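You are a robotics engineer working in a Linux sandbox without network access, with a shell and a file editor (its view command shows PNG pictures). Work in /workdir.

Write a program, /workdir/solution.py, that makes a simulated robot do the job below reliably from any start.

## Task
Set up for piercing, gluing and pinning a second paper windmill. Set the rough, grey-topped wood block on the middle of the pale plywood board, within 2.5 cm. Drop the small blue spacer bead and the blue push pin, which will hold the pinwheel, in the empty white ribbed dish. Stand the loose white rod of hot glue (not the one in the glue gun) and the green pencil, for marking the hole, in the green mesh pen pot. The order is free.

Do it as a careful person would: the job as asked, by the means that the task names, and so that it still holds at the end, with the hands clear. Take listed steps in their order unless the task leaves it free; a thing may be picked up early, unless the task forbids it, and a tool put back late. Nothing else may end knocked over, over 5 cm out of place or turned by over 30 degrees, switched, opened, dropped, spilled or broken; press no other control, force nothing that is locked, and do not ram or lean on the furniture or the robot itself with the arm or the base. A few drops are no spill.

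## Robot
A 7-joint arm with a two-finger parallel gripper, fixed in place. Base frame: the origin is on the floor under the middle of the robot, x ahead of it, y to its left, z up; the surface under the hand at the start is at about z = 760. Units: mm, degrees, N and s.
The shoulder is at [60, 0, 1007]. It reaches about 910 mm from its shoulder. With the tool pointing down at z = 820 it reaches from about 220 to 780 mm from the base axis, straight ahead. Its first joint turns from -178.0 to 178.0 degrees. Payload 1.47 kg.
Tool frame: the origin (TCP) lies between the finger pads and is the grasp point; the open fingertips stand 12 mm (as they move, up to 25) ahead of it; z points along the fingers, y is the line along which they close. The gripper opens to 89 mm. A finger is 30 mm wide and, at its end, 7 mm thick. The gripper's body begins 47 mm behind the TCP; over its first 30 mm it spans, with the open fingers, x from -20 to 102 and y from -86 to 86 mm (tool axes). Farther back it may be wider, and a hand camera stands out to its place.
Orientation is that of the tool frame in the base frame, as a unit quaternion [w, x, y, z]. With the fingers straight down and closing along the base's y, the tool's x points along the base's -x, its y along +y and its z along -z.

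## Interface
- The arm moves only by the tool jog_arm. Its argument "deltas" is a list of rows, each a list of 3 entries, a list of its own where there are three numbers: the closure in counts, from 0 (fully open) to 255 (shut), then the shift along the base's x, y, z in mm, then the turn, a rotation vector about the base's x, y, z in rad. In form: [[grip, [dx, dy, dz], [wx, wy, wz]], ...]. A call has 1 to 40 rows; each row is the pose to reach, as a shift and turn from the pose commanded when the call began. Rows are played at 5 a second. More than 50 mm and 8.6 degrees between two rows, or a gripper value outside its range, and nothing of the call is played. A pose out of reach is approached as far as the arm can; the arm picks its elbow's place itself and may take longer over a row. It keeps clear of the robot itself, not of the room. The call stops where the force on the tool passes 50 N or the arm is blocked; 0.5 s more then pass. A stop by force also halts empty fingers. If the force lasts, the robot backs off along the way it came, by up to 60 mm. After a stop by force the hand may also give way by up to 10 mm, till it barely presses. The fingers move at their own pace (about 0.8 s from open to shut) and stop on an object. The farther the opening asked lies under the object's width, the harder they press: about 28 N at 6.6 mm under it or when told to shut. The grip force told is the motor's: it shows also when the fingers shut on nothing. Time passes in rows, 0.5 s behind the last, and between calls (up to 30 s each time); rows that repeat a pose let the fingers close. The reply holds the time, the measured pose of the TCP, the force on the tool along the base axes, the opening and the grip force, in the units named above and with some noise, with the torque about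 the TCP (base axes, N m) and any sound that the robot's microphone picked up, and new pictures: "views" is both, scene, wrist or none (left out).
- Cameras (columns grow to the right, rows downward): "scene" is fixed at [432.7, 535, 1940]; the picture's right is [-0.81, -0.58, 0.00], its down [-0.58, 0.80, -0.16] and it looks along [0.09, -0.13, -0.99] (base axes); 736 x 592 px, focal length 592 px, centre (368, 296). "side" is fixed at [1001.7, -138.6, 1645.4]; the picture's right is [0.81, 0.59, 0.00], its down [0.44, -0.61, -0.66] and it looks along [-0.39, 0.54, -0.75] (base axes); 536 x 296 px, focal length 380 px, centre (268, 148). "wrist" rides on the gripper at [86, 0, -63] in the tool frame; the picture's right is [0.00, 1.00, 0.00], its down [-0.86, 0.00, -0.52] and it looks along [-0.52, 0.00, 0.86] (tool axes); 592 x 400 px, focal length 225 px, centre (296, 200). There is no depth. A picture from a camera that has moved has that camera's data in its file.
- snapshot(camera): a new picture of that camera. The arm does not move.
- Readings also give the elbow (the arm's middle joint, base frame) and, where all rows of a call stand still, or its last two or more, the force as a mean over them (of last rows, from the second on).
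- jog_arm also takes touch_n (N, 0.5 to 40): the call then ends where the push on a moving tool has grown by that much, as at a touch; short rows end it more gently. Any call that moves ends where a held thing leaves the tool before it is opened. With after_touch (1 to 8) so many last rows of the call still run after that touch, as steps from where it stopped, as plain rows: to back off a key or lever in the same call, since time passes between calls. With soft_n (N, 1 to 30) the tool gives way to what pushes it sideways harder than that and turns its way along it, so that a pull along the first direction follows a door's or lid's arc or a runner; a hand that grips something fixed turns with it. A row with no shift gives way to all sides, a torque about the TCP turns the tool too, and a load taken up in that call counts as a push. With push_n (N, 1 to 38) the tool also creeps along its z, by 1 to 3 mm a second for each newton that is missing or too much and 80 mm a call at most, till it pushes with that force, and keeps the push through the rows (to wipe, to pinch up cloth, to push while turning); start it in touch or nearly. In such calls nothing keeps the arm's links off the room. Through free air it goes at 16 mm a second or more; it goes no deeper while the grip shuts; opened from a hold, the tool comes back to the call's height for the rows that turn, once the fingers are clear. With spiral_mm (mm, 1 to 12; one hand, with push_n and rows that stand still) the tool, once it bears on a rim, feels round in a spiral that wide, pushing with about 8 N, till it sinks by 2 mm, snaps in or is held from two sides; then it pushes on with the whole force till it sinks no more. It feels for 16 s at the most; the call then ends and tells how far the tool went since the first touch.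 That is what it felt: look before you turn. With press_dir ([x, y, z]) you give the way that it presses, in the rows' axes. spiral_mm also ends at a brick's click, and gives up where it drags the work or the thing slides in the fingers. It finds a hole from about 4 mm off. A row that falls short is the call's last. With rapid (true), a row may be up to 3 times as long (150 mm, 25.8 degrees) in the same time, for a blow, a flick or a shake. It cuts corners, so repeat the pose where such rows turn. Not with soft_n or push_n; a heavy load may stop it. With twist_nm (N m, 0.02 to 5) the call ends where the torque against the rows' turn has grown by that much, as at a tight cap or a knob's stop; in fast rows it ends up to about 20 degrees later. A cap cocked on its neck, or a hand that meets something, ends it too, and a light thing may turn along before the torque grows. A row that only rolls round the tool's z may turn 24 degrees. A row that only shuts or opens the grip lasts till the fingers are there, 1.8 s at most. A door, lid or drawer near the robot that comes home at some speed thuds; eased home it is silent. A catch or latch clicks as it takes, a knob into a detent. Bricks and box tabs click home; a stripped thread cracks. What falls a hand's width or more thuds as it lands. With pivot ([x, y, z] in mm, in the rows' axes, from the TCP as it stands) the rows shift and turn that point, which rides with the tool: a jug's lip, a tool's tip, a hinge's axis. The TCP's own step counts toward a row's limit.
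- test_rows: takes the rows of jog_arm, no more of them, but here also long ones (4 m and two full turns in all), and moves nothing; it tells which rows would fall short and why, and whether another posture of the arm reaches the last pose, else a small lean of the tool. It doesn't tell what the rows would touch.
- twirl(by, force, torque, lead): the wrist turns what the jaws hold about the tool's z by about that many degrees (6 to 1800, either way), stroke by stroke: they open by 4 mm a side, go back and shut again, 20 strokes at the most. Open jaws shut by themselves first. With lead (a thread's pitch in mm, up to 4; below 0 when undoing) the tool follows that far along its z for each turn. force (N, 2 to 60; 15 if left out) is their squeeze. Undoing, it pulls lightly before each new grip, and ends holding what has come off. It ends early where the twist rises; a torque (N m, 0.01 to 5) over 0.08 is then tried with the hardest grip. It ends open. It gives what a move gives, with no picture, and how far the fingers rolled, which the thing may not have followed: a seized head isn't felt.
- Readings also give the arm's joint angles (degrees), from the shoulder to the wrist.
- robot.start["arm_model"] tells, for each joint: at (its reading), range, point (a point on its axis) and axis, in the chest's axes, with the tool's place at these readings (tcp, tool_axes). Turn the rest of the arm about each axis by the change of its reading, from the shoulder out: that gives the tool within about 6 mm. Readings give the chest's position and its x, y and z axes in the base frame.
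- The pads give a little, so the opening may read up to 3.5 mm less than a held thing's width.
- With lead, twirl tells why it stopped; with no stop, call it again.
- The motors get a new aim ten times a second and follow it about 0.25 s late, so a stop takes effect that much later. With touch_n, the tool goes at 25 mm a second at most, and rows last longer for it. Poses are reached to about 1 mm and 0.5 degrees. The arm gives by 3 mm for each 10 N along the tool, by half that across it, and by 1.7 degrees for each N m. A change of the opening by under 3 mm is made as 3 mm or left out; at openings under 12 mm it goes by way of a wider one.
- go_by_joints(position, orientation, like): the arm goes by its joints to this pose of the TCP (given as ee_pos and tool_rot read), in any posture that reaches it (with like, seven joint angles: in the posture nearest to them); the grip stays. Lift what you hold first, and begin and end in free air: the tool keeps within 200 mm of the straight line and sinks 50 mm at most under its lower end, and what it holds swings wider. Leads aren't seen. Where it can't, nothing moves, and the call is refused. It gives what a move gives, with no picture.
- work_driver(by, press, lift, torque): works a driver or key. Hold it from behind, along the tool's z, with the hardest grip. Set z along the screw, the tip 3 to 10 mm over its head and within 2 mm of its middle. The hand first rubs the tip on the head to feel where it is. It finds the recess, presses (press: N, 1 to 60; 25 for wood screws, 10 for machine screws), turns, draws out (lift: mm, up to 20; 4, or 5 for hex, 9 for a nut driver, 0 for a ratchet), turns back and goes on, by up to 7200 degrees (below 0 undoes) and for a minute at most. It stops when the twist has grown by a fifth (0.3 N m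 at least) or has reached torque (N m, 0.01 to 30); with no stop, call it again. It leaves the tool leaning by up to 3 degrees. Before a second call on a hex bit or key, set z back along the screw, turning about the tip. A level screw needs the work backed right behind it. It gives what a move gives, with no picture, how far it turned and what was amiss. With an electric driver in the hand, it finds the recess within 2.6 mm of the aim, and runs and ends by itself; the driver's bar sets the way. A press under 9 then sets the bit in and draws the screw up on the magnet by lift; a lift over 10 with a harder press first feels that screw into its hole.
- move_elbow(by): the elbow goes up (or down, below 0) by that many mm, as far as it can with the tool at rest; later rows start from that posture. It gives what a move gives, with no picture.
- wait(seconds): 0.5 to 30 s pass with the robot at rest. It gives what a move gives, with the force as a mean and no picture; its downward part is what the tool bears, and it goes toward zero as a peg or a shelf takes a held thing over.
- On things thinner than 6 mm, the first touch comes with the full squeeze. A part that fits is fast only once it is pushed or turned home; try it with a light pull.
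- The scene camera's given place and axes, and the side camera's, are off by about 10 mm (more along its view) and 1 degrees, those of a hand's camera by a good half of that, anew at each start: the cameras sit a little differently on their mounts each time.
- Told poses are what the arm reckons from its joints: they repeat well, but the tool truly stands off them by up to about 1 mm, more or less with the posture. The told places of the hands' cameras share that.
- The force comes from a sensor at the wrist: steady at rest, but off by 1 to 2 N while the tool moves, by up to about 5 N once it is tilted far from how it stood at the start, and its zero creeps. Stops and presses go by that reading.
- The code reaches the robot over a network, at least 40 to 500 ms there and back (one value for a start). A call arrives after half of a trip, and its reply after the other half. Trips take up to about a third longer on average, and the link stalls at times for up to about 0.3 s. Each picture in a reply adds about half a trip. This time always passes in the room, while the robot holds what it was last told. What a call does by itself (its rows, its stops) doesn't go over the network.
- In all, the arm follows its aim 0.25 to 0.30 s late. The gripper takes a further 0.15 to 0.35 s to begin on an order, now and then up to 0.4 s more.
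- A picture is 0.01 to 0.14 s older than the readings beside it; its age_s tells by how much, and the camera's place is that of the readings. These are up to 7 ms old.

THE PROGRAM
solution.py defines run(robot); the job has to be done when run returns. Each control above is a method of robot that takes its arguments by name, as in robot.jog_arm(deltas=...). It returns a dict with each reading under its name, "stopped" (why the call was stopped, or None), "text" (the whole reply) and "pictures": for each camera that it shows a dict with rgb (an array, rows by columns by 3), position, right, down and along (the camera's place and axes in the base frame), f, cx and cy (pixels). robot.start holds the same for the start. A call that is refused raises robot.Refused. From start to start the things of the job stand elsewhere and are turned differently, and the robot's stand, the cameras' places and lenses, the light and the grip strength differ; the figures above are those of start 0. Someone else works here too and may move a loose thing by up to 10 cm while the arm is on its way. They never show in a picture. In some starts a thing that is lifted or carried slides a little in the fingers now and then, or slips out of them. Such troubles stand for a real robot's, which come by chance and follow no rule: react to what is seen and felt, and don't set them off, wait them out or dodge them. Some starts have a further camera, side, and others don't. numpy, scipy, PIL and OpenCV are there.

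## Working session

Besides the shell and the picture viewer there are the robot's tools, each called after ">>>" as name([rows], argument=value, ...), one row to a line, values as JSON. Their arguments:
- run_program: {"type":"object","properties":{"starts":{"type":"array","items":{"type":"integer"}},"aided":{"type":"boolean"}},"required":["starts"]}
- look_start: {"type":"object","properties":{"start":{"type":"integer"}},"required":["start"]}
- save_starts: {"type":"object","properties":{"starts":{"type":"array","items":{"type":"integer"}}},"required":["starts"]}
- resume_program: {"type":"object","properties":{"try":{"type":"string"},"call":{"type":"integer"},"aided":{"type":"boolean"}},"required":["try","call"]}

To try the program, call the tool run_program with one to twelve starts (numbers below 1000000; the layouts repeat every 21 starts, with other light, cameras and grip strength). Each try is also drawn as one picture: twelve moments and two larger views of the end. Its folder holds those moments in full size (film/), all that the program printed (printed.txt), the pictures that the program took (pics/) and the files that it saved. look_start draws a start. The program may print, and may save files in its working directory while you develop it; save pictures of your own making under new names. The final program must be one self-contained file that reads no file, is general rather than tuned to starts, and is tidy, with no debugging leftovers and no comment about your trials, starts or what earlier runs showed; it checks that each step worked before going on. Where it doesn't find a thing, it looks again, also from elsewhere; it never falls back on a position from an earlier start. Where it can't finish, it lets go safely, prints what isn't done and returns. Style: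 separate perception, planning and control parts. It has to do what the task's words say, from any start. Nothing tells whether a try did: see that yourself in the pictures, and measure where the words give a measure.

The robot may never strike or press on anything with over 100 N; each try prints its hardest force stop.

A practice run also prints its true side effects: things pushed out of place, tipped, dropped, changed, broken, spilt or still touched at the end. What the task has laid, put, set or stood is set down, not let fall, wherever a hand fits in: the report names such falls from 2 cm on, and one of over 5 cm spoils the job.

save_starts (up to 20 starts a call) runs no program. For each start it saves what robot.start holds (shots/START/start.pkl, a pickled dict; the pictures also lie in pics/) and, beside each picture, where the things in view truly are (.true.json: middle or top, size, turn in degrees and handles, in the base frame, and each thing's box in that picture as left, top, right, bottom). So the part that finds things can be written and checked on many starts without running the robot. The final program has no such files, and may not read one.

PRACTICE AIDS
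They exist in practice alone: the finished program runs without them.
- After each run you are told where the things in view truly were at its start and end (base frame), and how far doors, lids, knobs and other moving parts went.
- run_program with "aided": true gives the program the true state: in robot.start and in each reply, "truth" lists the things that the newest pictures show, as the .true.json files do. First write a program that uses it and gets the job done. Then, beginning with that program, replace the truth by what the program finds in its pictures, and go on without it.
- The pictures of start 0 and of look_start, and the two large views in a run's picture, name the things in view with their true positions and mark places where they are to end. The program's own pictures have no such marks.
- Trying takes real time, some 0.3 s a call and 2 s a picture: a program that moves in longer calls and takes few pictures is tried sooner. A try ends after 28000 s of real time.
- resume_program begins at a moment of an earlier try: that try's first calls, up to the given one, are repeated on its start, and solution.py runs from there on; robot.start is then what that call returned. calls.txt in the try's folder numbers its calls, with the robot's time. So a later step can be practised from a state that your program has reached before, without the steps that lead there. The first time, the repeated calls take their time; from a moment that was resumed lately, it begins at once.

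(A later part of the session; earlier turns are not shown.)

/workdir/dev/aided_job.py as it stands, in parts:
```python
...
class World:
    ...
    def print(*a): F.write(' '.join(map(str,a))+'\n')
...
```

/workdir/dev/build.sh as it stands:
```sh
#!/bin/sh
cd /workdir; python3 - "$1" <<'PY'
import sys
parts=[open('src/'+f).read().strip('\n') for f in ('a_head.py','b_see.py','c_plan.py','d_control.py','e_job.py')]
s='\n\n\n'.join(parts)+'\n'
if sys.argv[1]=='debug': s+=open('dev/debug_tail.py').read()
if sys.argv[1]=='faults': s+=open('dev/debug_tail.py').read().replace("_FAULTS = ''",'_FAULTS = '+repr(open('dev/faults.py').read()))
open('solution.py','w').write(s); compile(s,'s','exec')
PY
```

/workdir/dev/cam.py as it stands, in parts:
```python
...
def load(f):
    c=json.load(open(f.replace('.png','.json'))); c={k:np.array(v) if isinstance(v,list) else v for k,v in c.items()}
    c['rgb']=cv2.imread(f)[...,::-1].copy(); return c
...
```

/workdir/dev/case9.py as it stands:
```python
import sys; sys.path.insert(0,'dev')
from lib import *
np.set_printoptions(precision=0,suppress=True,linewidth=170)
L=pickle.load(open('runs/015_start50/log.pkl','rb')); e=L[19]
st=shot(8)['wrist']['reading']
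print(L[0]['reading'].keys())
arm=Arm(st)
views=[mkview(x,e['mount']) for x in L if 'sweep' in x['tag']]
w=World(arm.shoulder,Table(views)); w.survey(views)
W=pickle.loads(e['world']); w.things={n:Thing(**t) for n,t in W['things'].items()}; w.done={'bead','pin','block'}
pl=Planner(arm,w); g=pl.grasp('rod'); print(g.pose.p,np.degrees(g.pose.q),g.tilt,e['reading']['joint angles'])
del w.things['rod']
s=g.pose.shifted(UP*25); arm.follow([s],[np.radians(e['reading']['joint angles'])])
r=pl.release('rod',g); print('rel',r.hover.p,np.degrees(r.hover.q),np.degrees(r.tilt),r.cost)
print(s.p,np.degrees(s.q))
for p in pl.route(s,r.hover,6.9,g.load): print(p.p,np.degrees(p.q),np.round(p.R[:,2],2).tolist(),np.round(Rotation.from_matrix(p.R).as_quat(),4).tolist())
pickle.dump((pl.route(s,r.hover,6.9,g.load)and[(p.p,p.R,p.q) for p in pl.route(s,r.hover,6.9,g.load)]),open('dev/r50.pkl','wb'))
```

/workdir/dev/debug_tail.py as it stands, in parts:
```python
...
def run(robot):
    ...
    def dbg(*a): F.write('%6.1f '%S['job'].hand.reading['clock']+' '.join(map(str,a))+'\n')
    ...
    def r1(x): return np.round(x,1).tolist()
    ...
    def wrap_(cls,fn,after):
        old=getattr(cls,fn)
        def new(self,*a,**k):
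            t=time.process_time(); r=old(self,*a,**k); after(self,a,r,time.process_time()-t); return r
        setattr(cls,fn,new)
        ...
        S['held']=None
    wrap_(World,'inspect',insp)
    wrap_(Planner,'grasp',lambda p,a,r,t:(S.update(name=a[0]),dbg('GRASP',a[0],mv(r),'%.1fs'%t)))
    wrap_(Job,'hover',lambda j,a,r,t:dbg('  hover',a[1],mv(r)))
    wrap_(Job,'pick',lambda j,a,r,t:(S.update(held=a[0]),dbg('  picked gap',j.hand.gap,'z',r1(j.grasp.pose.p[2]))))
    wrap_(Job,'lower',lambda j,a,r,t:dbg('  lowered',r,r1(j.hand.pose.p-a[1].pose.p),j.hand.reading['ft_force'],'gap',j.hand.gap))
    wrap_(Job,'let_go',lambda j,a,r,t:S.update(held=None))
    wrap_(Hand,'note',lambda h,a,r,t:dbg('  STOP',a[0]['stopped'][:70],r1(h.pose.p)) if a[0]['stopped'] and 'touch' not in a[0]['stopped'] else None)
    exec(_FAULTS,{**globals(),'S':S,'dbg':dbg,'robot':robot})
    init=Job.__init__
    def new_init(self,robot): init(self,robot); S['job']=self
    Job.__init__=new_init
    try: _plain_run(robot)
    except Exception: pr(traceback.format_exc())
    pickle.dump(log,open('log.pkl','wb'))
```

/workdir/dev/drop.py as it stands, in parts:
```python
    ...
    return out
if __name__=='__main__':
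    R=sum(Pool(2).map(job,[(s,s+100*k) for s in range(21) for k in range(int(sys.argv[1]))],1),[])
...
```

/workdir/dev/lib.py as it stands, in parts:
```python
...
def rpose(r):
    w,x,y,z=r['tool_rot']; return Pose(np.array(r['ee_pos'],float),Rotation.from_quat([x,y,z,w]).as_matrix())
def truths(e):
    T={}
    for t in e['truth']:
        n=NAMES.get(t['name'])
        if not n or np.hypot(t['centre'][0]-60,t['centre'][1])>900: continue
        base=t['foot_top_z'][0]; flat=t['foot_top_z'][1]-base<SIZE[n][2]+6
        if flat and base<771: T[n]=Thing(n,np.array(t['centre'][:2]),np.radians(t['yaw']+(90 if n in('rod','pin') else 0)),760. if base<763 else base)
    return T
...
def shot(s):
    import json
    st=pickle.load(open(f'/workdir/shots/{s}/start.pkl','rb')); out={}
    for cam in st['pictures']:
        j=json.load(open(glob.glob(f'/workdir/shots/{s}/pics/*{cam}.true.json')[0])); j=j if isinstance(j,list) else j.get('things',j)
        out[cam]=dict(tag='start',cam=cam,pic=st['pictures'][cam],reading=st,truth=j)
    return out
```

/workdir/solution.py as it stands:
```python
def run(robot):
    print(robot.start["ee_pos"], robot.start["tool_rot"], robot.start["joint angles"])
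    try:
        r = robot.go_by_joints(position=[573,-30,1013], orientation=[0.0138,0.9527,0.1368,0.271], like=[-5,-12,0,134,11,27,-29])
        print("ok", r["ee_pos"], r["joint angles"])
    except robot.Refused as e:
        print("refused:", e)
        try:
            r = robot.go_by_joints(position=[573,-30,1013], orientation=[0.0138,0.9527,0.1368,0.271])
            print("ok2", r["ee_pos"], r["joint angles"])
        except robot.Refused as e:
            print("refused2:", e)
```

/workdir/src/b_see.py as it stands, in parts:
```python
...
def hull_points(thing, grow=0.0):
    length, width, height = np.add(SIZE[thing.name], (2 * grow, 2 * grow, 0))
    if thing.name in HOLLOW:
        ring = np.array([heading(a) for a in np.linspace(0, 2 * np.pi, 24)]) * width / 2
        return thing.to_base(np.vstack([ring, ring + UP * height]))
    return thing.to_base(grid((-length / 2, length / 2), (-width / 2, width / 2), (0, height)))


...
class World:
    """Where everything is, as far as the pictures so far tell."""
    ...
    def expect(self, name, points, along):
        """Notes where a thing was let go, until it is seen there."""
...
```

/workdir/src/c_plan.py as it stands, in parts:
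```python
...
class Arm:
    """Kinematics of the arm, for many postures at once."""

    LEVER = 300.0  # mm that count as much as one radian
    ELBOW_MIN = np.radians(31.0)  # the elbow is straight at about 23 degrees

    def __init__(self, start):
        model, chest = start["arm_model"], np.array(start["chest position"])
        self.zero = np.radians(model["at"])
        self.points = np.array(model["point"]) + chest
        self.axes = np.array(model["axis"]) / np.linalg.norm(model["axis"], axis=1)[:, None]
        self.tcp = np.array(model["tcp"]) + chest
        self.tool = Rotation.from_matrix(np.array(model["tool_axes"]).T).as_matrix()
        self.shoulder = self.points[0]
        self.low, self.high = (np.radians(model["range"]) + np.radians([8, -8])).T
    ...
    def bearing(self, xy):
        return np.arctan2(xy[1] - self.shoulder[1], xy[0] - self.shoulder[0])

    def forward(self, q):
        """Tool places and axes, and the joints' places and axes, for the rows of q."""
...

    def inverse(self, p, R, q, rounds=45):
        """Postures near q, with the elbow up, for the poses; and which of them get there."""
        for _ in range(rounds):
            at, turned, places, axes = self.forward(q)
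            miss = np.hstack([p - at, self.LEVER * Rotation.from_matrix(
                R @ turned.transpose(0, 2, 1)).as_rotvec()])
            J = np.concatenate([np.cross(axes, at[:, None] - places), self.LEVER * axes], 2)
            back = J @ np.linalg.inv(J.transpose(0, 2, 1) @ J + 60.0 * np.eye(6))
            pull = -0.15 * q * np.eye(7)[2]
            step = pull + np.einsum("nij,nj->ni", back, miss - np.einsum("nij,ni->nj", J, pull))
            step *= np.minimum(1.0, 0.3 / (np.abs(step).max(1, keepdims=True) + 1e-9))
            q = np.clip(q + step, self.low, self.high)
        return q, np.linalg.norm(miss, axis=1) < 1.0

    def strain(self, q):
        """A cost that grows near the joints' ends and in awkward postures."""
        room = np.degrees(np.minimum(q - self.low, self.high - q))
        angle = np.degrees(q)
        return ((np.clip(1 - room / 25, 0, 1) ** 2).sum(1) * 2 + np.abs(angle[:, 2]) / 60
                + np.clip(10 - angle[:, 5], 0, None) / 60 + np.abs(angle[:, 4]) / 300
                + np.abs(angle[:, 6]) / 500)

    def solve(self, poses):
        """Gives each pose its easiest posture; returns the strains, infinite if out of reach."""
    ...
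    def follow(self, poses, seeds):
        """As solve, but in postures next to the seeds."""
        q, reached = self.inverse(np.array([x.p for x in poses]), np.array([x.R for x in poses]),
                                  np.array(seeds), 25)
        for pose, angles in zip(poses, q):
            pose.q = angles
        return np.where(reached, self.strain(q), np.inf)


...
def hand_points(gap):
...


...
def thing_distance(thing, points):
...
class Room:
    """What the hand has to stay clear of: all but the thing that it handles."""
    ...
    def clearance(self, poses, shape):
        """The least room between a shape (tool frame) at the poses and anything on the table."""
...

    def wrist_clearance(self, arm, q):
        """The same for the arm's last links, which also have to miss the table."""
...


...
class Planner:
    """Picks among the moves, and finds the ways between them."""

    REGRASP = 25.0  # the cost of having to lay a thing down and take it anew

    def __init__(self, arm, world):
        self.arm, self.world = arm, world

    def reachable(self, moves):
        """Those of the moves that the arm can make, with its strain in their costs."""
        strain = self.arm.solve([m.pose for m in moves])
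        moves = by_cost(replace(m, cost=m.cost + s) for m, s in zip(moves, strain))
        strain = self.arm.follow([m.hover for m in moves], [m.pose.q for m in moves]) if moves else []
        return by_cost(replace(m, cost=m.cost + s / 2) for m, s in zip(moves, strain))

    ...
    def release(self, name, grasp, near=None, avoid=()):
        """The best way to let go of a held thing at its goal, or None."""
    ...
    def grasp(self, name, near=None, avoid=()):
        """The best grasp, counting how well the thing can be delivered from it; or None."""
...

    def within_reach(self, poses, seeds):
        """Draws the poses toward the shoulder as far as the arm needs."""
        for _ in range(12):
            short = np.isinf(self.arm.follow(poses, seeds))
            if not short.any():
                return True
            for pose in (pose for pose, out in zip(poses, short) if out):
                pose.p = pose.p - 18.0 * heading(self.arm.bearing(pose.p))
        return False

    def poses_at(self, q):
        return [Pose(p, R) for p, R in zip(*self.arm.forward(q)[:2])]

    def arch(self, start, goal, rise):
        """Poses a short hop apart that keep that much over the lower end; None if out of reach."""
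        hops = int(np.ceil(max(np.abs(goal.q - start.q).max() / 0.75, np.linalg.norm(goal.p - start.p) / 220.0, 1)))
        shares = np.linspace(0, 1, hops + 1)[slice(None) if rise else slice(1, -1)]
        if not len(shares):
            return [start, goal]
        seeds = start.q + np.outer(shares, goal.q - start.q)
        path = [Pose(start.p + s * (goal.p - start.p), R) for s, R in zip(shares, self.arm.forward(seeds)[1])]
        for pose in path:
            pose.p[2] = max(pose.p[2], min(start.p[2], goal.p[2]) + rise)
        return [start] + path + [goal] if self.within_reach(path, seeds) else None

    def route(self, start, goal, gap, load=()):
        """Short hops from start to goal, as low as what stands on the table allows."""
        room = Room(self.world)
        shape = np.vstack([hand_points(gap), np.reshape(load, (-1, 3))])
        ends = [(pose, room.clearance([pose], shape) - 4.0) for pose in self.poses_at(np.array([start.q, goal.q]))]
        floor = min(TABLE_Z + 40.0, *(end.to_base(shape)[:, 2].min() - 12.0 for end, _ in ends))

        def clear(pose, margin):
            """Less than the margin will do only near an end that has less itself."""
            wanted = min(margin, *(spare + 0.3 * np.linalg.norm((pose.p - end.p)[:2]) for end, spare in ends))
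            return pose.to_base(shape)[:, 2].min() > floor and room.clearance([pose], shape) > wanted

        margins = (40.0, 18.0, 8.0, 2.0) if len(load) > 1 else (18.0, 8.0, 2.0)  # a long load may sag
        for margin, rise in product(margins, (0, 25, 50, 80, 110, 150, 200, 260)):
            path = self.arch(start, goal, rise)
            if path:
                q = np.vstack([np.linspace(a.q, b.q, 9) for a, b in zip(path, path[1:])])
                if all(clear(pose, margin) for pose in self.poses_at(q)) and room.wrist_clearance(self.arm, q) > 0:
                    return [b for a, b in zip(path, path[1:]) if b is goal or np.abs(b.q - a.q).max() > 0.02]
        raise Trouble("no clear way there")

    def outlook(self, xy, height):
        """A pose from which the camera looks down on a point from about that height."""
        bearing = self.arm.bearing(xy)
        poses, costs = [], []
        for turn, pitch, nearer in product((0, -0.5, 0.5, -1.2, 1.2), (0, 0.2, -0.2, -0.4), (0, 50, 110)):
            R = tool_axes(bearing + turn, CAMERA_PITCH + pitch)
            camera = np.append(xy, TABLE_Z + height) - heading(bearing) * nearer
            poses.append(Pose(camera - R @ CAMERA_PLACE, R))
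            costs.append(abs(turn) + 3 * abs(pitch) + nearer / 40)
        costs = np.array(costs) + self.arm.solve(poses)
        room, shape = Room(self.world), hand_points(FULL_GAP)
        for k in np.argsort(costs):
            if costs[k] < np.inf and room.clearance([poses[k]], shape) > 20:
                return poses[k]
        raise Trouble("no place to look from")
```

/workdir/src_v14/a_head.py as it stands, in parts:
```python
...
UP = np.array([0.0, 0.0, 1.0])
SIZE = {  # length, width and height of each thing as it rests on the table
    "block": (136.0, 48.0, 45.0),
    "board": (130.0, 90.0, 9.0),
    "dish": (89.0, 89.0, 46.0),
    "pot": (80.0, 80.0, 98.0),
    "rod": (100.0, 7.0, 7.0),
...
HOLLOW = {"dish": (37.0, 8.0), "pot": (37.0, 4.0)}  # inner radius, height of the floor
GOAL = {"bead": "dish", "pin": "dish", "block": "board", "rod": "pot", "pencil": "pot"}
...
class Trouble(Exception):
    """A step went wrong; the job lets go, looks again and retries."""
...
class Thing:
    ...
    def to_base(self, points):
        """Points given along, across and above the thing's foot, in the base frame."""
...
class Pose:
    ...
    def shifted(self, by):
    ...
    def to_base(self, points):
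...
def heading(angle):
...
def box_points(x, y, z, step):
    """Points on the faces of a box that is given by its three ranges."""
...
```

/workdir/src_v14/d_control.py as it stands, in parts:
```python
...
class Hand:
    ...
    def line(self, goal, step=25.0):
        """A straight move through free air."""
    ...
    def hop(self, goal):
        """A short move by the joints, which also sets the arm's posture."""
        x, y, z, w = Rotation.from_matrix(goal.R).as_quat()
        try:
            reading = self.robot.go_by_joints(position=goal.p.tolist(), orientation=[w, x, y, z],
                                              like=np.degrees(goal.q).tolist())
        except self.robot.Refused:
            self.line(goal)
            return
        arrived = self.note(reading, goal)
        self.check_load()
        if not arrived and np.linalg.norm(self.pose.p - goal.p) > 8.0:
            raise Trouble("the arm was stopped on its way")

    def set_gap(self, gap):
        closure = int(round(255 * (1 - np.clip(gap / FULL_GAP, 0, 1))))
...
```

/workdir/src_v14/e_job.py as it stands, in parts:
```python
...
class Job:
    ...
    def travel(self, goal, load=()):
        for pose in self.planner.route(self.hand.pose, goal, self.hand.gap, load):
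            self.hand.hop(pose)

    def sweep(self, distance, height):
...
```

```bash
cd /workdir && python3 - <<'P'
def sub(f,a,b):
    s=open(f).read(); assert s.count(a)==1,(f,a,s.count(a)); open(f,'w').write(s.replace(a,b))
f='src/c_plan.py'
sub(f,'''    def inverse(self, p, R, q, rounds=45):
        """Postures near q, with the elbow up, for the poses; and which of them get there."""
        for _ in range(rounds):
            at, turned, places, axes = self.forward(q)
            miss = np.hstack([p - at, self.LEVER * Rotation.from_matrix(
                R @ turned.transpose(0, 2, 1)).as_rotvec()])
            J = np.concatenate([np.cross(axes, at[:, None] - places), self.LEVER * axes], 2)
            back''','''    def linearise(self, p, R, q):
        """By how much the postures miss the poses, and what each joint does about it."""
        at, turned, places, axes = self.forward(q)
        miss = np.hstack([p - at, self.LEVER * Rotation.from_matrix(R @ turned.transpose(0, 2, 1)).as_rotvec()])
        return miss, np.concatenate([np.cross(axes, at[:, None] - places), self.LEVER * axes], 2)

    def inverse(self, p, R, q, rounds=45):
        """Postures near q, with the elbow up, for the poses; and which of them get there."""
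        for _ in range(rounds):
            miss, J = self.linearise(p, R, q)
            back''')
sub(f,'''    def strain(self, q):''','''    def deflect(self, seeds, p):
        """The postures bent toward other tool places, with little turn of the tool and no wrist flip."""
        q, R, stiffness = seeds, self.forward(seeds)[1], np.diag(self.STIFFNESS) ** 2
        for _ in range(20):
            miss, J = self.linearise(p, R, q)
            pull = J @ miss[..., None] + ((seeds - q) @ stiffness)[..., None]
            step = np.linalg.solve(J @ J.transpose(0, 2, 1) + stiffness, pull)[..., 0]
            q = np.clip(q + np.clip(step, -0.2, 0.2), self.low, self.high)
        return q

    def strain(self, q):''')
sub(f,'''    ELBOW_MIN = np.radians(31.0)  # the elbow is straight at about 23 degrees
''','''    ELBOW_MIN = np.radians(31.0)  # the elbow is straight at about 23 degrees
    STIFFNESS = (20.0, 10.0, 80.0, 10.0, 80.0, 10.0, 40.0)  # mm of miss that each joint's radian is worth
''')
sub(f,'''        """As solve, but in postures next to the seeds."""
        q, reached = self.inverse(np.array([x.p for x in poses]), np.array([x.R for x in poses]),
                                  np.array(seeds), 25)
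        for pose, angles in zip(poses, q):
            pose.q = angles
        return np.where(reached, self.strain(q), np.inf)
''','''        """As solve, but in postures that the seeds lead to without a swing of the wrist."""
        q, reached = self.inverse(np.array([x.p for x in poses]), np.array([x.R for x in poses]), seeds, 25)
        for pose, angles in zip(poses, q):
            pose.q = angles
        return np.where(reached & (np.abs(q - seeds)[:, 4] < 0.5), self.strain(q), np.inf)
''')
sub(f,'''self.arm.follow([m.hover for m in moves], [m.pose.q for m in moves]) if moves else []''','''self.arm.follow([m.hover for m in moves], np.array([m.pose.q for m in moves])) if moves else []''')
s=open(f).read()
a=s.index('    def within_reach(self'); b=s.index('    def route(self')
s=s[:a]+'''    def poses_at(self, q):
        return [Pose(p, R, angles) for p, R, angles in zip(*self.arm.forward(q)[:2], q)]

    def arch(self, start, goal, rise):
        """Poses a short hop apart that keep that much over the lower end, drawn in where out of reach."""
        hops = int(np.ceil(max(np.abs(goal.q - start.q).max() / 0.75, np.linalg.norm(goal.p - start.p) / 220.0, 1)))
        shares = np.linspace(0, 1, hops + 1)[slice(None) if rise else slice(1, -1)]
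        if not len(shares):
            return [start, goal]
        seeds, places = start.q + np.outer(shares, goal.q - start.q), start.p + np.outer(shares, goal.p - start.p)
        places[:, 2] = np.maximum(places[:, 2], min(start.p[2], goal.p[2]) + rise)
        for _ in range(12):
            q = self.arm.deflect(seeds, places)
            short = np.flatnonzero(q[:, 3] <= self.arm.low[3])
            if not len(short):
                break
            for k in short:
                places[k] -= 18.0 * heading(self.arm.bearing(places[k]))
        return [start] + self.poses_at(q) + [goal]

'''+s[b:]
open(f,'w').write(s)
sub(f,'''            if path:
                q = np.vstack([np.linspace(a.q, b.q, 9) for a, b in zip(path, path[1:])])
                if all(clear(pose, margin) for pose in self.poses_at(q)) and room.wrist_clearance(self.arm, q) > 0:
                    return [b for a, b in zip(path, path[1:]) if b is goal or np.abs(b.q - a.q).max() > 0.02]
''','''            q = np.vstack([np.linspace(a.q, b.q, 9) for a, b in zip(path, path[1:])])
            if all(clear(pose, margin) for pose in self.poses_at(q)) and room.wrist_clearance(self.arm, q) > 0:
                return [b for a, b in zip(path, path[1:]) if b is goal or np.abs(b.q - a.q).max() > 0.02]
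''')
P
sed -i 's/arm.follow(\[s\],\[np.radians(e\[.reading.\]\[.joint angles.\])\])/arm.follow([s],np.radians([e["reading"]["joint angles"]]))/' dev/case9.py; python3 dev/case9.py; awk 'length>120{print FILENAME": "FNR}' src/*.py
```

```text
dict_keys(['stopped', 'text', 'clock', 'ee_pos', 'tool_rot', 'ft_force', 'torque', 'finger_gap', 'grasp_force', 'joint angles', 'elbow', 'chest position', 'chest axes'])
[585.  79. 789.] [ 11.  20.  -4. 134. -18.   5.  25.] 0.3839724354387525 [15.4, 24.2, 1.7, 147.9, 20.9, -37.8, -5.2]
rel [ 573. -358.  979.] [-51.  45.   0.  60.  44.  95.  65.] 48.11483488614457 5.763446702319544
[585.  79. 814.] [ 29.  17. -19. 134.   6.   8.   6.]
[ 587.   77. 1013.] [ 26.  -4. -17. 121.  -5.  41.  12.] [0.37, 0.03, -0.93] [0.9823, 0.0033, 0.1867, -0.0123]
[ 582.  -68. 1013.] [  3.   3. -13. 109.   9.  60.  34.] [0.17, 0.1, -0.98] [0.9078, -0.4073, 0.06, -0.0799]
[ 577. -212. 1013.] [-26.  18.  -7.  89.  28.  79.  49.] [0.18, 0.39, -0.9] [0.6928, -0.6865, -0.0769, -0.2069]
[ 573. -358. 1014.] [-52.  45.   0.  55.  44.  99.  68.] [0.37, 0.64, -0.67] [-0.4568, 0.7907, 0.2032, 0.3533]
[ 573. -358.  979.] [-51.  45.   0.  60.  44.  95.  65.] [0.37, 0.64, -0.67] [-0.4566, 0.7908, 0.2038, 0.353]
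```

```bash
cd /workdir && sed -i 's/np.abs(q - seeds)\[:, 4\] < 0.5/np.abs(q - seeds)[:, 4] < 1.3/' src/c_plan.py && python3 dev/case9.py && cat > dev/routes.py <<'P'
# offline: all legs of the job for true (and perturbed) layouts; reports hop sizes, rises, margins, time
from lib import *
from multiprocessing import Pool
class Flat:
    def distance(s,p): return np.full(len(p),999.)
    def margin(s,p): return np.full(len(p),999.)
def layout(s):
    T={}
    for k in (s,s+21):
        if k<40:
            for e in shot(k).values(): T.update(truths(e))
    return T
def job(a):
    s,seed=a; rng=np.random.default_rng(seed); st=shot(s)['wrist']['reading']; arm=Arm(st); T=layout(s); out=[]
    w=World(arm.shoulder,Flat()); pl=Planner(arm,w); w.things=dict(T)
    b=0 if s==8 else np.pi/4; edge=min(t.xy@heading(b)[:2] for t in T.values())-10
    if seed>=100:
        for m in list(T):
            for k in range(200):
                t=replace(T[m],xy=T[m].xy+heading(rng.uniform(0,7))[:2]*rng.uniform(0,70),yaw=T[m].yaw+rng.uniform(-.4,.4))
                L,W,_=SIZE[m]; P=hull_points(t) if m in HOLLOW else t.to_base(box_points((-L/2,L/2),(-W/2,W/2),(0,1),5))
                if t.xy@heading(b)[:2]>edge and all(thing_distance(o,P).min()>10 for q,o in w.things.items() if q!=m): w.things[m]=t; break
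    cur=rpose(st); cur.q=np.radians(st['joint angles'])
    def at(p,like):
        p=Pose(p.p,p.R); arm.follow([p],np.array([like])); return p
    def go(tag,goal,gap,load=()):
        nonlocal cur
        t=time.process_time()
        try: path=pl.route(cur,goal,gap,load)
        except Trouble as e: out.append((s,seed,tag,'FAIL')); cur=goal; return
        t=time.process_time()-t
        P=[cur]+path; q=np.vstack([np.linspace(a.q,b.q,9) for a,b in zip(P,P[1:])]); poses=pl.poses_at(q)
        shape=np.vstack([hand_points(gap),np.reshape(load,(-1,3))]); room=Room(w)
        out.append((s,seed,tag,len(path),round(max(np.degrees(np.abs(b.q-a.q)).max() for a,b in zip(P,P[1:]))),round(max(p.p[2] for p in poses)-max(cur.p[2],goal.p[2])),
            round(room.clearance(poses,shape)),round(room.clearance([cur,goal],shape)),round(t,1),round(max(np.degrees(np.arccos(-p.R[2,2])) for p in poses)-max(np.degrees(np.arccos(-p.R[2,2])) for p in (cur,goal)))))
        cur=goal
    for be in (b-0.8,b,b+0.8): go('sweep',pl.outlook(arm.shoulder[:2]+heading(be)[:2]*450,470),88.8)
    for n in GOAL:
        if n not in T: continue
        g=pl.grasp(n)
        if g is None: out.append((s,seed,n,'NOGRASP')); continue
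        go('to '+n,g.hover,g.gap); del w.things[n]
        cur=at(g.pose.shifted(UP*(42 if n=='block' else 25)),g.pose.q)
        r=pl.release(n,g)
        if r is None: out.append((s,seed,n,'NORELEASE')); continue
        go('carry '+n,r.hover,48. if n=='block' else 8.,g.load)
        w.expect(n,r.pose.to_base(g.load),r.pose.R[:,0])
        cur=at(r.pose.shifted(-r.pose.R[:,2]*45+UP*(70 if n=='pencil' else 30)),r.pose.q)
        go('look '+n,pl.outlook(w.things[GOAL[n]].xy,{"dish":230.,"board":300.,"pot":330.}[GOAL[n]]),r.gap)
    return out
if __name__=='__main__':
    R=sum(Pool(2).map(job,[(s,s+100*k) for s in range(21) for k in range(int(sys.argv[1]),int(sys.argv[2]))],1),[])
    print('bad',[r for r in R if len(r)==4]); R=[r for r in R if len(r)>4]
    for j,n,sg in ((4,'hop deg',-1),(5,'rise',-1),(6,'clear',1),(8,'time',-1),(9,'extra tilt',-1)):
        print(n,np.percentile([r[j] for r in R],[0,10,50,90,100]),sorted(R,key=lambda r:sg*r[j])[:4])
P
cd dev && time python3 routes.py 0 2
```

```text
dict_keys(['stopped', 'text', 'clock', 'ee_pos', 'tool_rot', 'ft_force', 'torque', 'finger_gap', 'grasp_force', 'joint angles', 'elbow', 'chest position', 'chest axes'])
[573.  79. 788.] [ 20.  28.  -5. 146.  15. -39.   1.] 0.7853981633974483 [15.4, 24.2, 1.7, 147.9, 20.9, -37.8, -5.2]
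rel [ 574. -355.  990.] [-26.  43.  -0.  54. -23.  94. -65.] 25.11483488614456 0.939116934464831
[573.  79. 813.] [ 16.  23.   0. 147.  21. -35.  -5.]
[ 572.   68. 1012.] [ -2. -14.  11. 146.  12.   2.  -4.] [0.71, 0.09, -0.7] [0.9212, 0.0171, 0.3867, -0.0407]
[ 574.  -29. 1013.] [ -3. -12.  -1. 134.  10.  27. -28.] [0.52, 0.04, -0.85] [0.9531, 0.135, 0.2704, 0.0161]
[ 574. -137. 1013.] [-15.  -2.  -1. 117.   3.  48. -48.] [0.3, -0.04, -0.95] [0.9521, 0.2659, 0.1378, 0.0617]
[ 574. -246. 1013.] [-22.  14.   0.  94. -11.  68. -58.] [0.02, -0.2, -0.98] [0.9341, 0.3429, -0.026, 0.0956]
[ 574. -355. 1013.] [-25.  44.  -0.  48. -23.  98. -67.] [-0.32, -0.27, -0.91] [0.9173, 0.3337, -0.204, 0.0747]
[ 574. -355.  990.] [-26.  43.  -0.  54. -23.  94. -65.] [-0.33, -0.27, -0.91] [0.9172, 0.3338, -0.2043, 0.0744]/workdir/dev/routes.py:35: RuntimeWarning: invalid value encountered in arccos
  round(room.clearance(poses,shape)),round(room.clearance([cur,goal],shape)),round(t,1),round(max(np.degrees(np.arccos(-p.R[2,2])) for p in poses)-max(np.degrees(np.arccos(-p.R[2,2])) for p in (cur,goal)))))
/workdir/dev/routes.py:35: RuntimeWarning: invalid value encountered in arccos
  round(room.clearance(poses,shape)),round(room.clearance([cur,goal],shape)),round(t,1),round(max(np.degrees(np.arccos(-p.R[2,2])) for p in poses)-max(np.degrees(np.arccos(-p.R[2,2])) for p in (cur,goal)))))
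multiprocessing.pool.RemoteTraceback: 
"""
Traceback (most recent call last):
  File "/workdir/dev/routes.py", line 46, in job
    go('carry '+n,r.hover,48. if n=='block' else 8.,g.load)
    ~~^^^^^^^^^^^^^^^^^^^^^^^^^^^^^^^^^^^^^^^^^^^^^^^^^^^^^
  File "/workdir/dev/routes.py", line 35, in go
    round(room.clearance(poses,shape)),round(room.clearance([cur,goal],shape)),round(t,1),round(max(np.degrees(np.arccos(-p.R[2,2])) for p in poses)-max(np.degrees(np.arccos(-p.R[2,2])) for p in (cur,goal)))))
                                                                                          ~~~~~^^^^^^^^^^^^^^^^^^^^^^^^^^^^^^^^^^^^^^^^^^^^^^^^^^^^^^^^^^^^^^^^^^^^^^^^^^^^^^^^^^^^^^^^^^^^^^^^^^^^^^^^^^^^^^^^
ValueError: cannot convert float NaN to integer
"""

The above exception was the direct cause of the following exception:

Traceback (most recent call last):
  File "/workdir/dev/routes.py", line 52, in <module>
    R=sum(Pool(2).map(job,[(s,s+100*k) for s in range(21) for k in range(int(sys.argv[1]),int(sys.argv[2]))],1),[])
          ~~~~~~~~~~~^^^^^^^^^^^^^^^^^^^^^^^^^^^^^^^^^^^^^^^^^^^^^^^^^^^^^^^^^^^^^^^^^^^^^^^^^^^^^^^^^^^^^^^^^^
ValueError: cannot convert float NaN to integer

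real	1m23.952s
user	2m33.789s
sys	0m0.383s
```

```bash
cd /workdir && sed -i 's/np.arccos(-p.R\[2,2\])/np.arccos(np.clip(-p.R[2,2],-1,1))/g' dev/routes.py && python3 - <<'P'
import pickle,numpy as np
from scipy.spatial.transform import Rotation
R=pickle.load(open('dev/r50.pkl','rb'))
W=[(np.round(p,1).tolist(),np.round(np.roll(Rotation.from_matrix(M).as_quat(),1),5).tolist(),np.round(np.degrees(q),1).tolist()) for p,M,q in R]
open('solution.py','w').write(f'''def run(robot):
    for p,o,q in {W}:
        try:
            r = robot.go_by_joints(position=p, orientation=o, like=q)
            print("ok", r["clock"], r["ee_pos"], r["joint angles"], q, r["finger_gap"])
        except robot.Refused as e:
            print("refused:", e)
''')
P
cd dev && time python3 routes.py 0 2
```

```text
bad []
hop deg [  9.   23.   34.   42.7 138. ] [(16, 16, 'carry pencil', 7, 138, 285, 33, 33, 0.1, 53), (3, 3, 'to block', 3, 63, 3, 60, 60, 0.0, 0), (3, 103, 'to bead', 3, 59, 0, 60, 60, 0.0, 0), (7, 7, 'to block', 3, 58, 0, 60, 60, 0.0, 0)]
rise [ -1.   0.   0.  31. 285.] [(16, 16, 'carry pencil', 7, 138, 285, 33, 33, 0.1, 53), (16, 116, 'carry pencil', 8, 43, 65, 34, 34, 0.1, 8), (3, 3, 'carry pencil', 6, 44, 61, 33, 33, 0.1, 8), (14, 14, 'carry pencil', 6, 37, 55, 33, 33, 0.1, 0)]
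clear [14.  29.3 54.  60.  60. ] [(9, 9, 'carry bead', 4, 42, 19, 14, 14, 0.0, 0), (13, 13, 'carry pencil', 5, 43, 0, 15, 15, 0.1, 0), (0, 0, 'carry bead', 4, 26, 16, 17, 17, 0.1, 0), (1, 1, 'carry bead', 4, 26, 16, 17, 17, 0.0, 0)]
time [0.  0.  0.  0.1 0.1] [(0, 0, 'carry bead', 4, 26, 16, 17, 17, 0.1, 0), (0, 0, 'carry rod', 5, 36, 35, 43, 43, 0.1, 0), (0, 0, 'carry pencil', 4, 42, 53, 24, 24, 0.1, 1), (0, 100, 'carry rod', 5, 38, 33, 43, 43, 0.1, 0)]
extra tilt [ 0.  0.  0.  0. 53.] [(16, 16, 'carry pencil', 7, 138, 285, 33, 33, 0.1, 53), (4, 104, 'carry rod', 8, 46, 27, 43, 43, 0.1, 14), (9, 109, 'carry rod', 8, 40, 25, 26, 26, 0.1, 10), (3, 3, 'carry pencil', 6, 44, 61, 33, 33, 0.1, 8)]
real	3m32.986s
user	6m55.239s
sys	0m0.349s
```

>>> resume_program(try="015_start50", call=112)

```text
start 50: the program ran to its end; ended at 184 s after 6 calls; force stops 0; side effects: refill is still touched; picture: runs/017_start50/film.png
truly, at the start (base frame, mm): rough wood block middle [413.0, 531.0, 782.0], turned -90.0 degrees; plywood base board middle [538.0, 179.0, 764.0], turned 159.0 degrees; spacer bead middle [428.0, 198.0, 763.0], turned -44.0 degrees; paint dish middle [508.0, -112.0, 783.0], turned -134.0 degrees; push pin middle [489.0, -20.0, 764.0], turned -90.0 degrees; hot glue refill middle [620.0, 80.0, 763.0], turned -90.0 degrees; pen pot middle [576.0, -355.0, 809.0], turned 162.0 degrees; wooden windmill stand middle [1120.0, -120.0, 782.0], turned -90.0 degrees; pencil middle [760.0, 5.0, 764.0], turned 172.0 degrees
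truly, at the end (base frame, mm): rough wood block middle [538.0, 178.0, 791.0], turned 159.0 degrees; plywood base board middle [538.0, 179.0, 764.0], turned 160.0 degrees; paint dish middle [508.0, -112.0, 783.0], turned -134.0 degrees; hot glue refill middle [568.0, -360.0, 937.0], turned -56.0 degrees; pen pot middle [576.0, -355.0, 809.0], turned 162.0 degrees; wooden windmill stand middle [1120.0, -120.0, 782.0], turned -90.0 degrees; pencil middle [760.0, 5.0, 764.0], turned 172.0 degrees; bradawl middle [722.0, -347.0, 769.0], turned 88.0 degrees; hot glue gun middle [765.0, -504.0, 810.0], turned 142.0 degrees; glue gun trigger middle [770.0, -508.0, 799.0], slid to -0.0 (shut 0.0, open 12.0); bamboo stick middle [780.0, -218.0, 762.0], turned -3.0 degrees; bamboo stick middle [770.0, -185.0, 762.0], turned 3.0 degrees
truly, parts that move: glue gun trigger slides from 0 (shut) to 12 (open) mm: -0 at the start, -0 to -0 on the way, -0 at the end
refused: it found no way there; nothing moved
ok 176.6 [574.0, -28.8, 1014.2] [-1.8, -11.7, -2.2, 134.0, 8.8, 26.9, -27.1] [-3.1, -11.7, -0.9, 134.2, 9.7, 26.7, -27.7] 6.9
ok 177.9 [574.4, -136.8, 1012.9] [-6.1, -1.6, -9.4, 116.7, 2.6, 47.9, -48.1] [-14.8, -1.8, -0.8, 116.8, 2.8, 47.7, -48.4] 6.9
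ok 180.0 [574.8, -245.5, 1013.5] [-21.2, 14.0, -0.5, 93.5, -11.0, 67.8, -58.1] [-22.0, 14.0, 0.2, 93.6, -11.0, 67.7, -58.3] 6.9
ok 181.8 [573.6, -354.2, 1013.1] [-25.1, 43.3, -0.7, 48.8, -22.6, 98.1, -66.9] [-25.4, 43.7, -0.1, 48.1, -22.9, 98.5, -66.8] 6.9
ok 183.6 [573.9, -355.3, 989.4] [-25.4, 42.2, -0.5, 54.4, -22.5, 93.8, -65.4] [-25.6, 42.5, -0.1, 53.8, -22.8, 94.3, -65.2] 6.9
```

```bash
cd /workdir && cat > dev/case10.py <<'P'
import sys; sys.path.insert(0,'dev')
from lib import *
arm=Arm(shot(8)['wrist']['reading']); pl=Planner(arm,None)
q0=np.radians([[16,23,0,147,21,-35,-5]]); s=pl.poses_at(q0)[0]
W=[]
for rise in (50,80,110,130,150,170,200,230,260):
    p=pl.poses_at(arm.deflect(q0,(s.p+UP*rise)[None]))[0]; W.append(p)
f=lambda p:(np.round(p.p,1).tolist(),np.round(np.roll(Rotation.from_matrix(p.R).as_quat(),1),5).tolist(),np.round(np.degrees(p.q),1).tolist())
open('solution.py','w').write(f'''def run(robot):
    s=robot.start
    for p,o,q in {[f(p) for p in W]}:
        try:
            r = robot.go_by_joints(position=p, orientation=o, like=q)
            print("ok", r["ee_pos"], r["joint angles"], q)
            robot.go_by_joints(position=s["ee_pos"], orientation=s["tool_rot"], like=s["joint angles"])
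        except robot.Refused as e:
            print("refused:", p, q, e)
''')
P
python3 dev/case10.py; cat > dev/case11.py <<'P'
import sys; sys.path.insert(0,'dev')
import routes
from routes import *
np.set_printoptions(precision=0,suppress=True,linewidth=170)
old=Planner.route
def route(self,a,b,gap,load=()):
    r=old(self,a,b,gap,load)
    if max(np.abs(y.q-x.q).max() for x,y in zip([a]+r,r))>1.2:
        for p in [a]+r: print(p.p,np.degrees(p.q))
    return r
Planner.route=route
job((16,16))
P
python3 dev/case11.py
```

```text
[343. 305. 814.] [  54.    1.    0.  150.   94.    6. -104.]
[ 336.  300. 1079.] [ -84. -104.   28.  133.   99.  144.  -75.]
[ 426.  255. 1068.] [  6. -28.  14. 138.  53.  51. -38.]
[ 509.  210. 1071.] [  8. -14.   3. 127.  53.  54. -12.]
[ 592.  162. 1073.] [  4.   1.  -1. 110.  50.  60.  21.]
[ 676.  115. 1074.] [-0. 16. -1. 89. 42. 65. 62.]
[ 758.   67. 1074.] [ -2.  36.  -1.  58.  30.  73. 111.]
[ 759.   67. 1020.] [ -2.  35.  -0.  67.  31.  65. 107.]
```

>>> resume_program(try="015_start50", call=112)

```text
start 50: the program ran to its end; ended at 191 s after 15 calls; force stops 0; side effects: refill is still touched; picture: runs/018_start50/film.png
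truly, at the start (base frame, mm): rough wood block middle [413.0, 531.0, 782.0], turned -90.0 degrees; plywood base board middle [538.0, 179.0, 764.0], turned 159.0 degrees; spacer bead middle [428.0, 198.0, 763.0], turned -44.0 degrees; paint dish middle [508.0, -112.0, 783.0], turned -134.0 degrees; push pin middle [489.0, -20.0, 764.0], turned -90.0 degrees; hot glue refill middle [620.0, 80.0, 763.0], turned -90.0 degrees; pen pot middle [576.0, -355.0, 809.0], turned 162.0 degrees; wooden windmill stand middle [1120.0, -120.0, 782.0], turned -90.0 degrees; pencil middle [760.0, 5.0, 764.0], turned 172.0 degrees
truly, at the end (base frame, mm): rough wood block middle [538.0, 178.0, 791.0], turned 159.0 degrees; plywood base board middle [538.0, 179.0, 764.0], turned 160.0 degrees; paint dish middle [508.0, -112.0, 783.0], turned -134.0 degrees; hot glue refill middle [620.0, 80.0, 789.0], turned -90.0 degrees; pen pot middle [576.0, -355.0, 809.0], turned 162.0 degrees; wooden windmill stand middle [1120.0, -120.0, 782.0], turned -90.0 degrees; pencil middle [760.0, 5.0, 764.0], turned 172.0 degrees; bamboo stick middle [770.0, -185.0, 762.0], turned 3.0 degrees; bamboo stick middle [780.0, -218.0, 762.0], turned -3.0 degrees; chequered paper vanes middle [780.0, 415.0, 769.0], its own corners [[671.0, 465.0, 765.0], [730.0, 306.0, 764.0], [786.0, 412.0, 765.0], [831.0, 524.0, 764.0]], 79% lying open
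ok [573.3, 69.3, 857.4] [16.7, 12.9, -0.7, 148.7, 24.6, -27.3, -9.5] [17.3, 12.9, -1.6, 148.8, 23.4, -27.4, -8.6]
ok [573.7, 67.7, 885.5] [17.0, 7.3, -1.7, 149.1, 25.1, -22.4, -11.6] [17.0, 7.4, -1.9, 149.3, 24.5, -23.0, -10.9]
ok [573.8, 65.2, 914.1] [16.6, 2.0, -2.2, 149.3, 25.8, -18.1, -13.4] [15.2, 2.2, -1.0, 149.4, 24.6, -18.5, -12.6]
ok [574.0, 62.9, 932.6] [15.5, -1.2, -1.7, 149.1, 26.6, -15.2, -15.0] [12.6, -1.2, 0.5, 149.3, 23.6, -15.2, -12.7]
ok [573.9, 61.2, 952.9] [8.2, -4.9, 3.8, 148.9, 22.9, -10.8, -12.9] [8.5, -4.8, 3.2, 149.0, 21.2, -11.0, -11.5]
ok [573.8, 60.2, 974.8] [4.3, -8.6, 5.6, 148.3, 16.1, -5.9, -7.4] [3.4, -8.5, 6.7, 148.2, 17.3, -5.9, -8.5]
refused: [572.2, 60.1, 1007.6] [-2.3, -13.5, 10.9, 146.1, 12.0, 2.0, -3.5] it found no way there; nothing moved
refused: [571.5, 61.3, 1038.9] [-5.0, -17.0, 12.8, 143.2, 9.1, 8.6, -0.4] it found no way there; nothing moved
refused: [571.3, 62.5, 1069.2] [-6.2, -19.5, 13.6, 140.0, 7.4, 14.4, 1.4] it found no way there; nothing moved
```

```bash
cd /workdir && python3 - <<'P'
def sub(f,a,b):
    s=open(f).read(); assert s.count(a)==1,(f,a,s.count(a)); open(f,'w').write(s.replace(a,b))
f='src/c_plan.py'
s=open(f).read()
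a=s.index('    def arch(self'); b=s.index('    def outlook(self')
s=s[:a]+'''    def arch(self, start, goal, rises):
        """Poses a short hop apart, from that far over the start to that far over the goal."""
        hops = int(np.ceil(max(np.abs(goal.q - start.q).max() / 0.75, np.linalg.norm(goal.p - start.p) / 220.0, 1)))
        shares = np.linspace(0, 1, hops + 1)[0 if rises[0] else 1:None if rises[1] else -1]
        if not len(shares):
            return []
        seeds, places = start.q + np.outer(shares, goal.q - start.q), start.p + np.outer(shares, goal.p - start.p)
        places[:, 2] += np.interp(shares, (0, 1), rises)
        for _ in range(12):
            q = self.arm.deflect(seeds, places)
            stretched = np.flatnonzero(q[:, 3] <= self.arm.low[3])
            if not len(stretched):
                break
            for k in stretched:
                places[k] -= 18.0 * heading(self.arm.bearing(places[k]))
        return self.poses_at(q)

    def route(self, start, goal, gap, load=(), avoid=()):
        """Short hops to the goal, as low as the things on the table allow, by none of the poses to avoid."""
        room = Room(self.world)
        shape = np.vstack([hand_points(gap), np.reshape(load, (-1, 3))])
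        ends = [(pose, room.clearance([pose], shape) - 4.0) for pose in self.poses_at(np.array([start.q, goal.q]))]
        floor = min(TABLE_Z + 40.0, *(end.to_base(shape)[:, 2].min() - 12.0 for end, _ in ends))

        def clear(pose, margin):
            """Less than the margin will do only near an end that has less itself."""
            wanted = min(margin, *(spare + 0.3 * np.linalg.norm((pose.p - end.p)[:2]) for end, spare in ends))
            return pose.to_base(shape)[:, 2].min() > floor and room.clearance([pose], shape) > wanted

        margins = (40.0, 18.0, 8.0, 2.0) if len(load) > 1 else (18.0, 8.0, 2.0)  # a long load may sag
        for margin, rises in product(margins, sorted(product(self.RISES, repeat=2), key=sum)):
            vias = self.arch(start, goal, rises)
            turns = np.array([pose.q for pose in (start, *vias, goal)])
            if (np.abs(np.diff(turns, axis=0)).max() > 1.2
                    or any(np.linalg.norm(via.p - other.p) < 35.0 for via in vias for other in avoid)):
                continue
            q = np.vstack([np.linspace(a, b, 9) for a, b in zip(turns, turns[1:])])
            if all(clear(pose, margin) for pose in self.poses_at(q)) and room.wrist_clearance(self.arm, q) > 0:
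                return vias + [goal]
        raise Trouble("no clear way there")

'''+s[b:]
open(f,'w').write(s)
sub(f,'''    REGRASP = 25.0  # the cost of having to lay a thing down and take it anew
''','''    REGRASP = 25.0  # the cost of having to lay a thing down and take it anew
    RISES = (0.0, 25.0, 55.0, 100.0, 160.0, 240.0)  # how far a route may run over its ends
''')
f='src/d_control.py'
sub(f,'''        """A short move by the joints, which also sets the arm's posture."""''','''        """A short move by the joints, which also sets the arm's posture; tells whether the robot took it."""''')
sub(f,'''            self.line(goal)
            return
        arrived''','''            return False
        arrived''')
sub(f,'''            raise Trouble("the arm was stopped on its way")
''','''            raise Trouble("the arm was stopped on its way")
        return True
''')
sub('src/e_job.py','''        for pose in self.planner.route(self.hand.pose, goal, self.hand.gap, load):
            self.hand.hop(pose)
''','''        """Goes on by another route where the robot refuses a hop, and straight where it refuses the last."""
        refused = []
        for _ in range(8):
            *vias, _ = self.planner.route(self.hand.pose, goal, self.hand.gap, load, refused)
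            stuck = next((via for via in vias if not self.hand.hop(via)), None)
            if stuck is None:
                if not self.hand.hop(goal):
                    self.hand.line(goal)
                return
            refused.append(stuck)
        raise Trouble("the robot refuses every way there")
''')
sub('src/e_job.py','''*vias, _ = self.planner.route(''','''vias = self.planner.route(''')
sub('src/c_plan.py','''                return vias + [goal]
''','''                return vias
''')
sub('src/c_plan.py','''"""Short hops to the goal, as low as the things on the table allow, by none of the poses to avoid."""''','''"""The poses to pass on the way, as low as the things on the table allow and none near those to avoid."""''')
sub('dev/routes.py','path=pl.route(cur,goal,gap,load)','path=pl.route(cur,goal,gap,load)+[goal]')
sub('dev/debug_tail.py',"    exec(_FAULTS","    wrap_(Hand,'hop',lambda h,a,r,t:None if r else dbg('  STOP refused',r1(a[0].p),r1(np.degrees(a[0].q)),'from',h.reading['joint angles']))\n    exec(_FAULTS")
P
awk 'length>120{print FILENAME": "FNR}' src/*.py; cd dev; time python3 routes.py 0 2
```

```text
bad []
hop deg [ 9.  23.  33.5 44.  63. ] [(3, 3, 'to block', 3, 63, 3, 60, 60, 0.0, 0), (3, 103, 'to bead', 3, 59, 0, 60, 60, 0.0, 0), (7, 7, 'to block', 3, 58, 0, 60, 60, 0.0, 0), (8, 108, 'to block', 3, 54, 6, 60, 60, 0.0, 0)]
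rise [ -1.   0.   0.  25. 100.] [(15, 115, 'carry pencil', 6, 34, 100, 33, 33, 0.2, 0), (0, 100, 'carry pencil', 4, 37, 99, 33, 33, 0.2, 0), (5, 5, 'carry pencil', 3, 39, 99, 33, 33, 0.1, 0), (7, 7, 'carry pencil', 8, 41, 99, 33, 33, 0.2, 1)]
clear [13.  29.3 54.  60.  60. ] [(9, 9, 'carry bead', 4, 43, 28, 13, 14, 0.1, 0), (13, 13, 'carry pencil', 5, 43, 25, 15, 15, 0.1, 0), (0, 0, 'carry bead', 3, 28, 25, 17, 17, 0.0, 0), (1, 1, 'carry bead', 3, 28, 25, 17, 17, 0.0, 0)]
time [0.  0.  0.  0.  0.2] [(0, 100, 'carry pencil', 4, 37, 99, 33, 33, 0.2, 0), (7, 7, 'carry pencil', 8, 41, 99, 33, 33, 0.2, 1), (9, 109, 'carry pencil', 8, 38, 25, 22, 23, 0.2, 0), (12, 12, 'carry pencil', 4, 41, 53, 33, 33, 0.2, 0)]
extra tilt [ 0.  0.  0.  0. 13.] [(4, 104, 'carry rod', 8, 48, 25, 41, 43, 0.1, 13), (16, 16, 'carry pencil', 6, 54, 55, 33, 33, 0.1, 13), (9, 109, 'carry rod', 8, 42, 55, 25, 26, 0.1, 9), (3, 3, 'carry pencil', 5, 51, 54, 33, 33, 0.1, 8)]
real	3m24.245s
user	6m38.795s
sys	0m0.404s
```

```bash
cd /workdir && dev/build.sh debug
```

```text
(no output)
```

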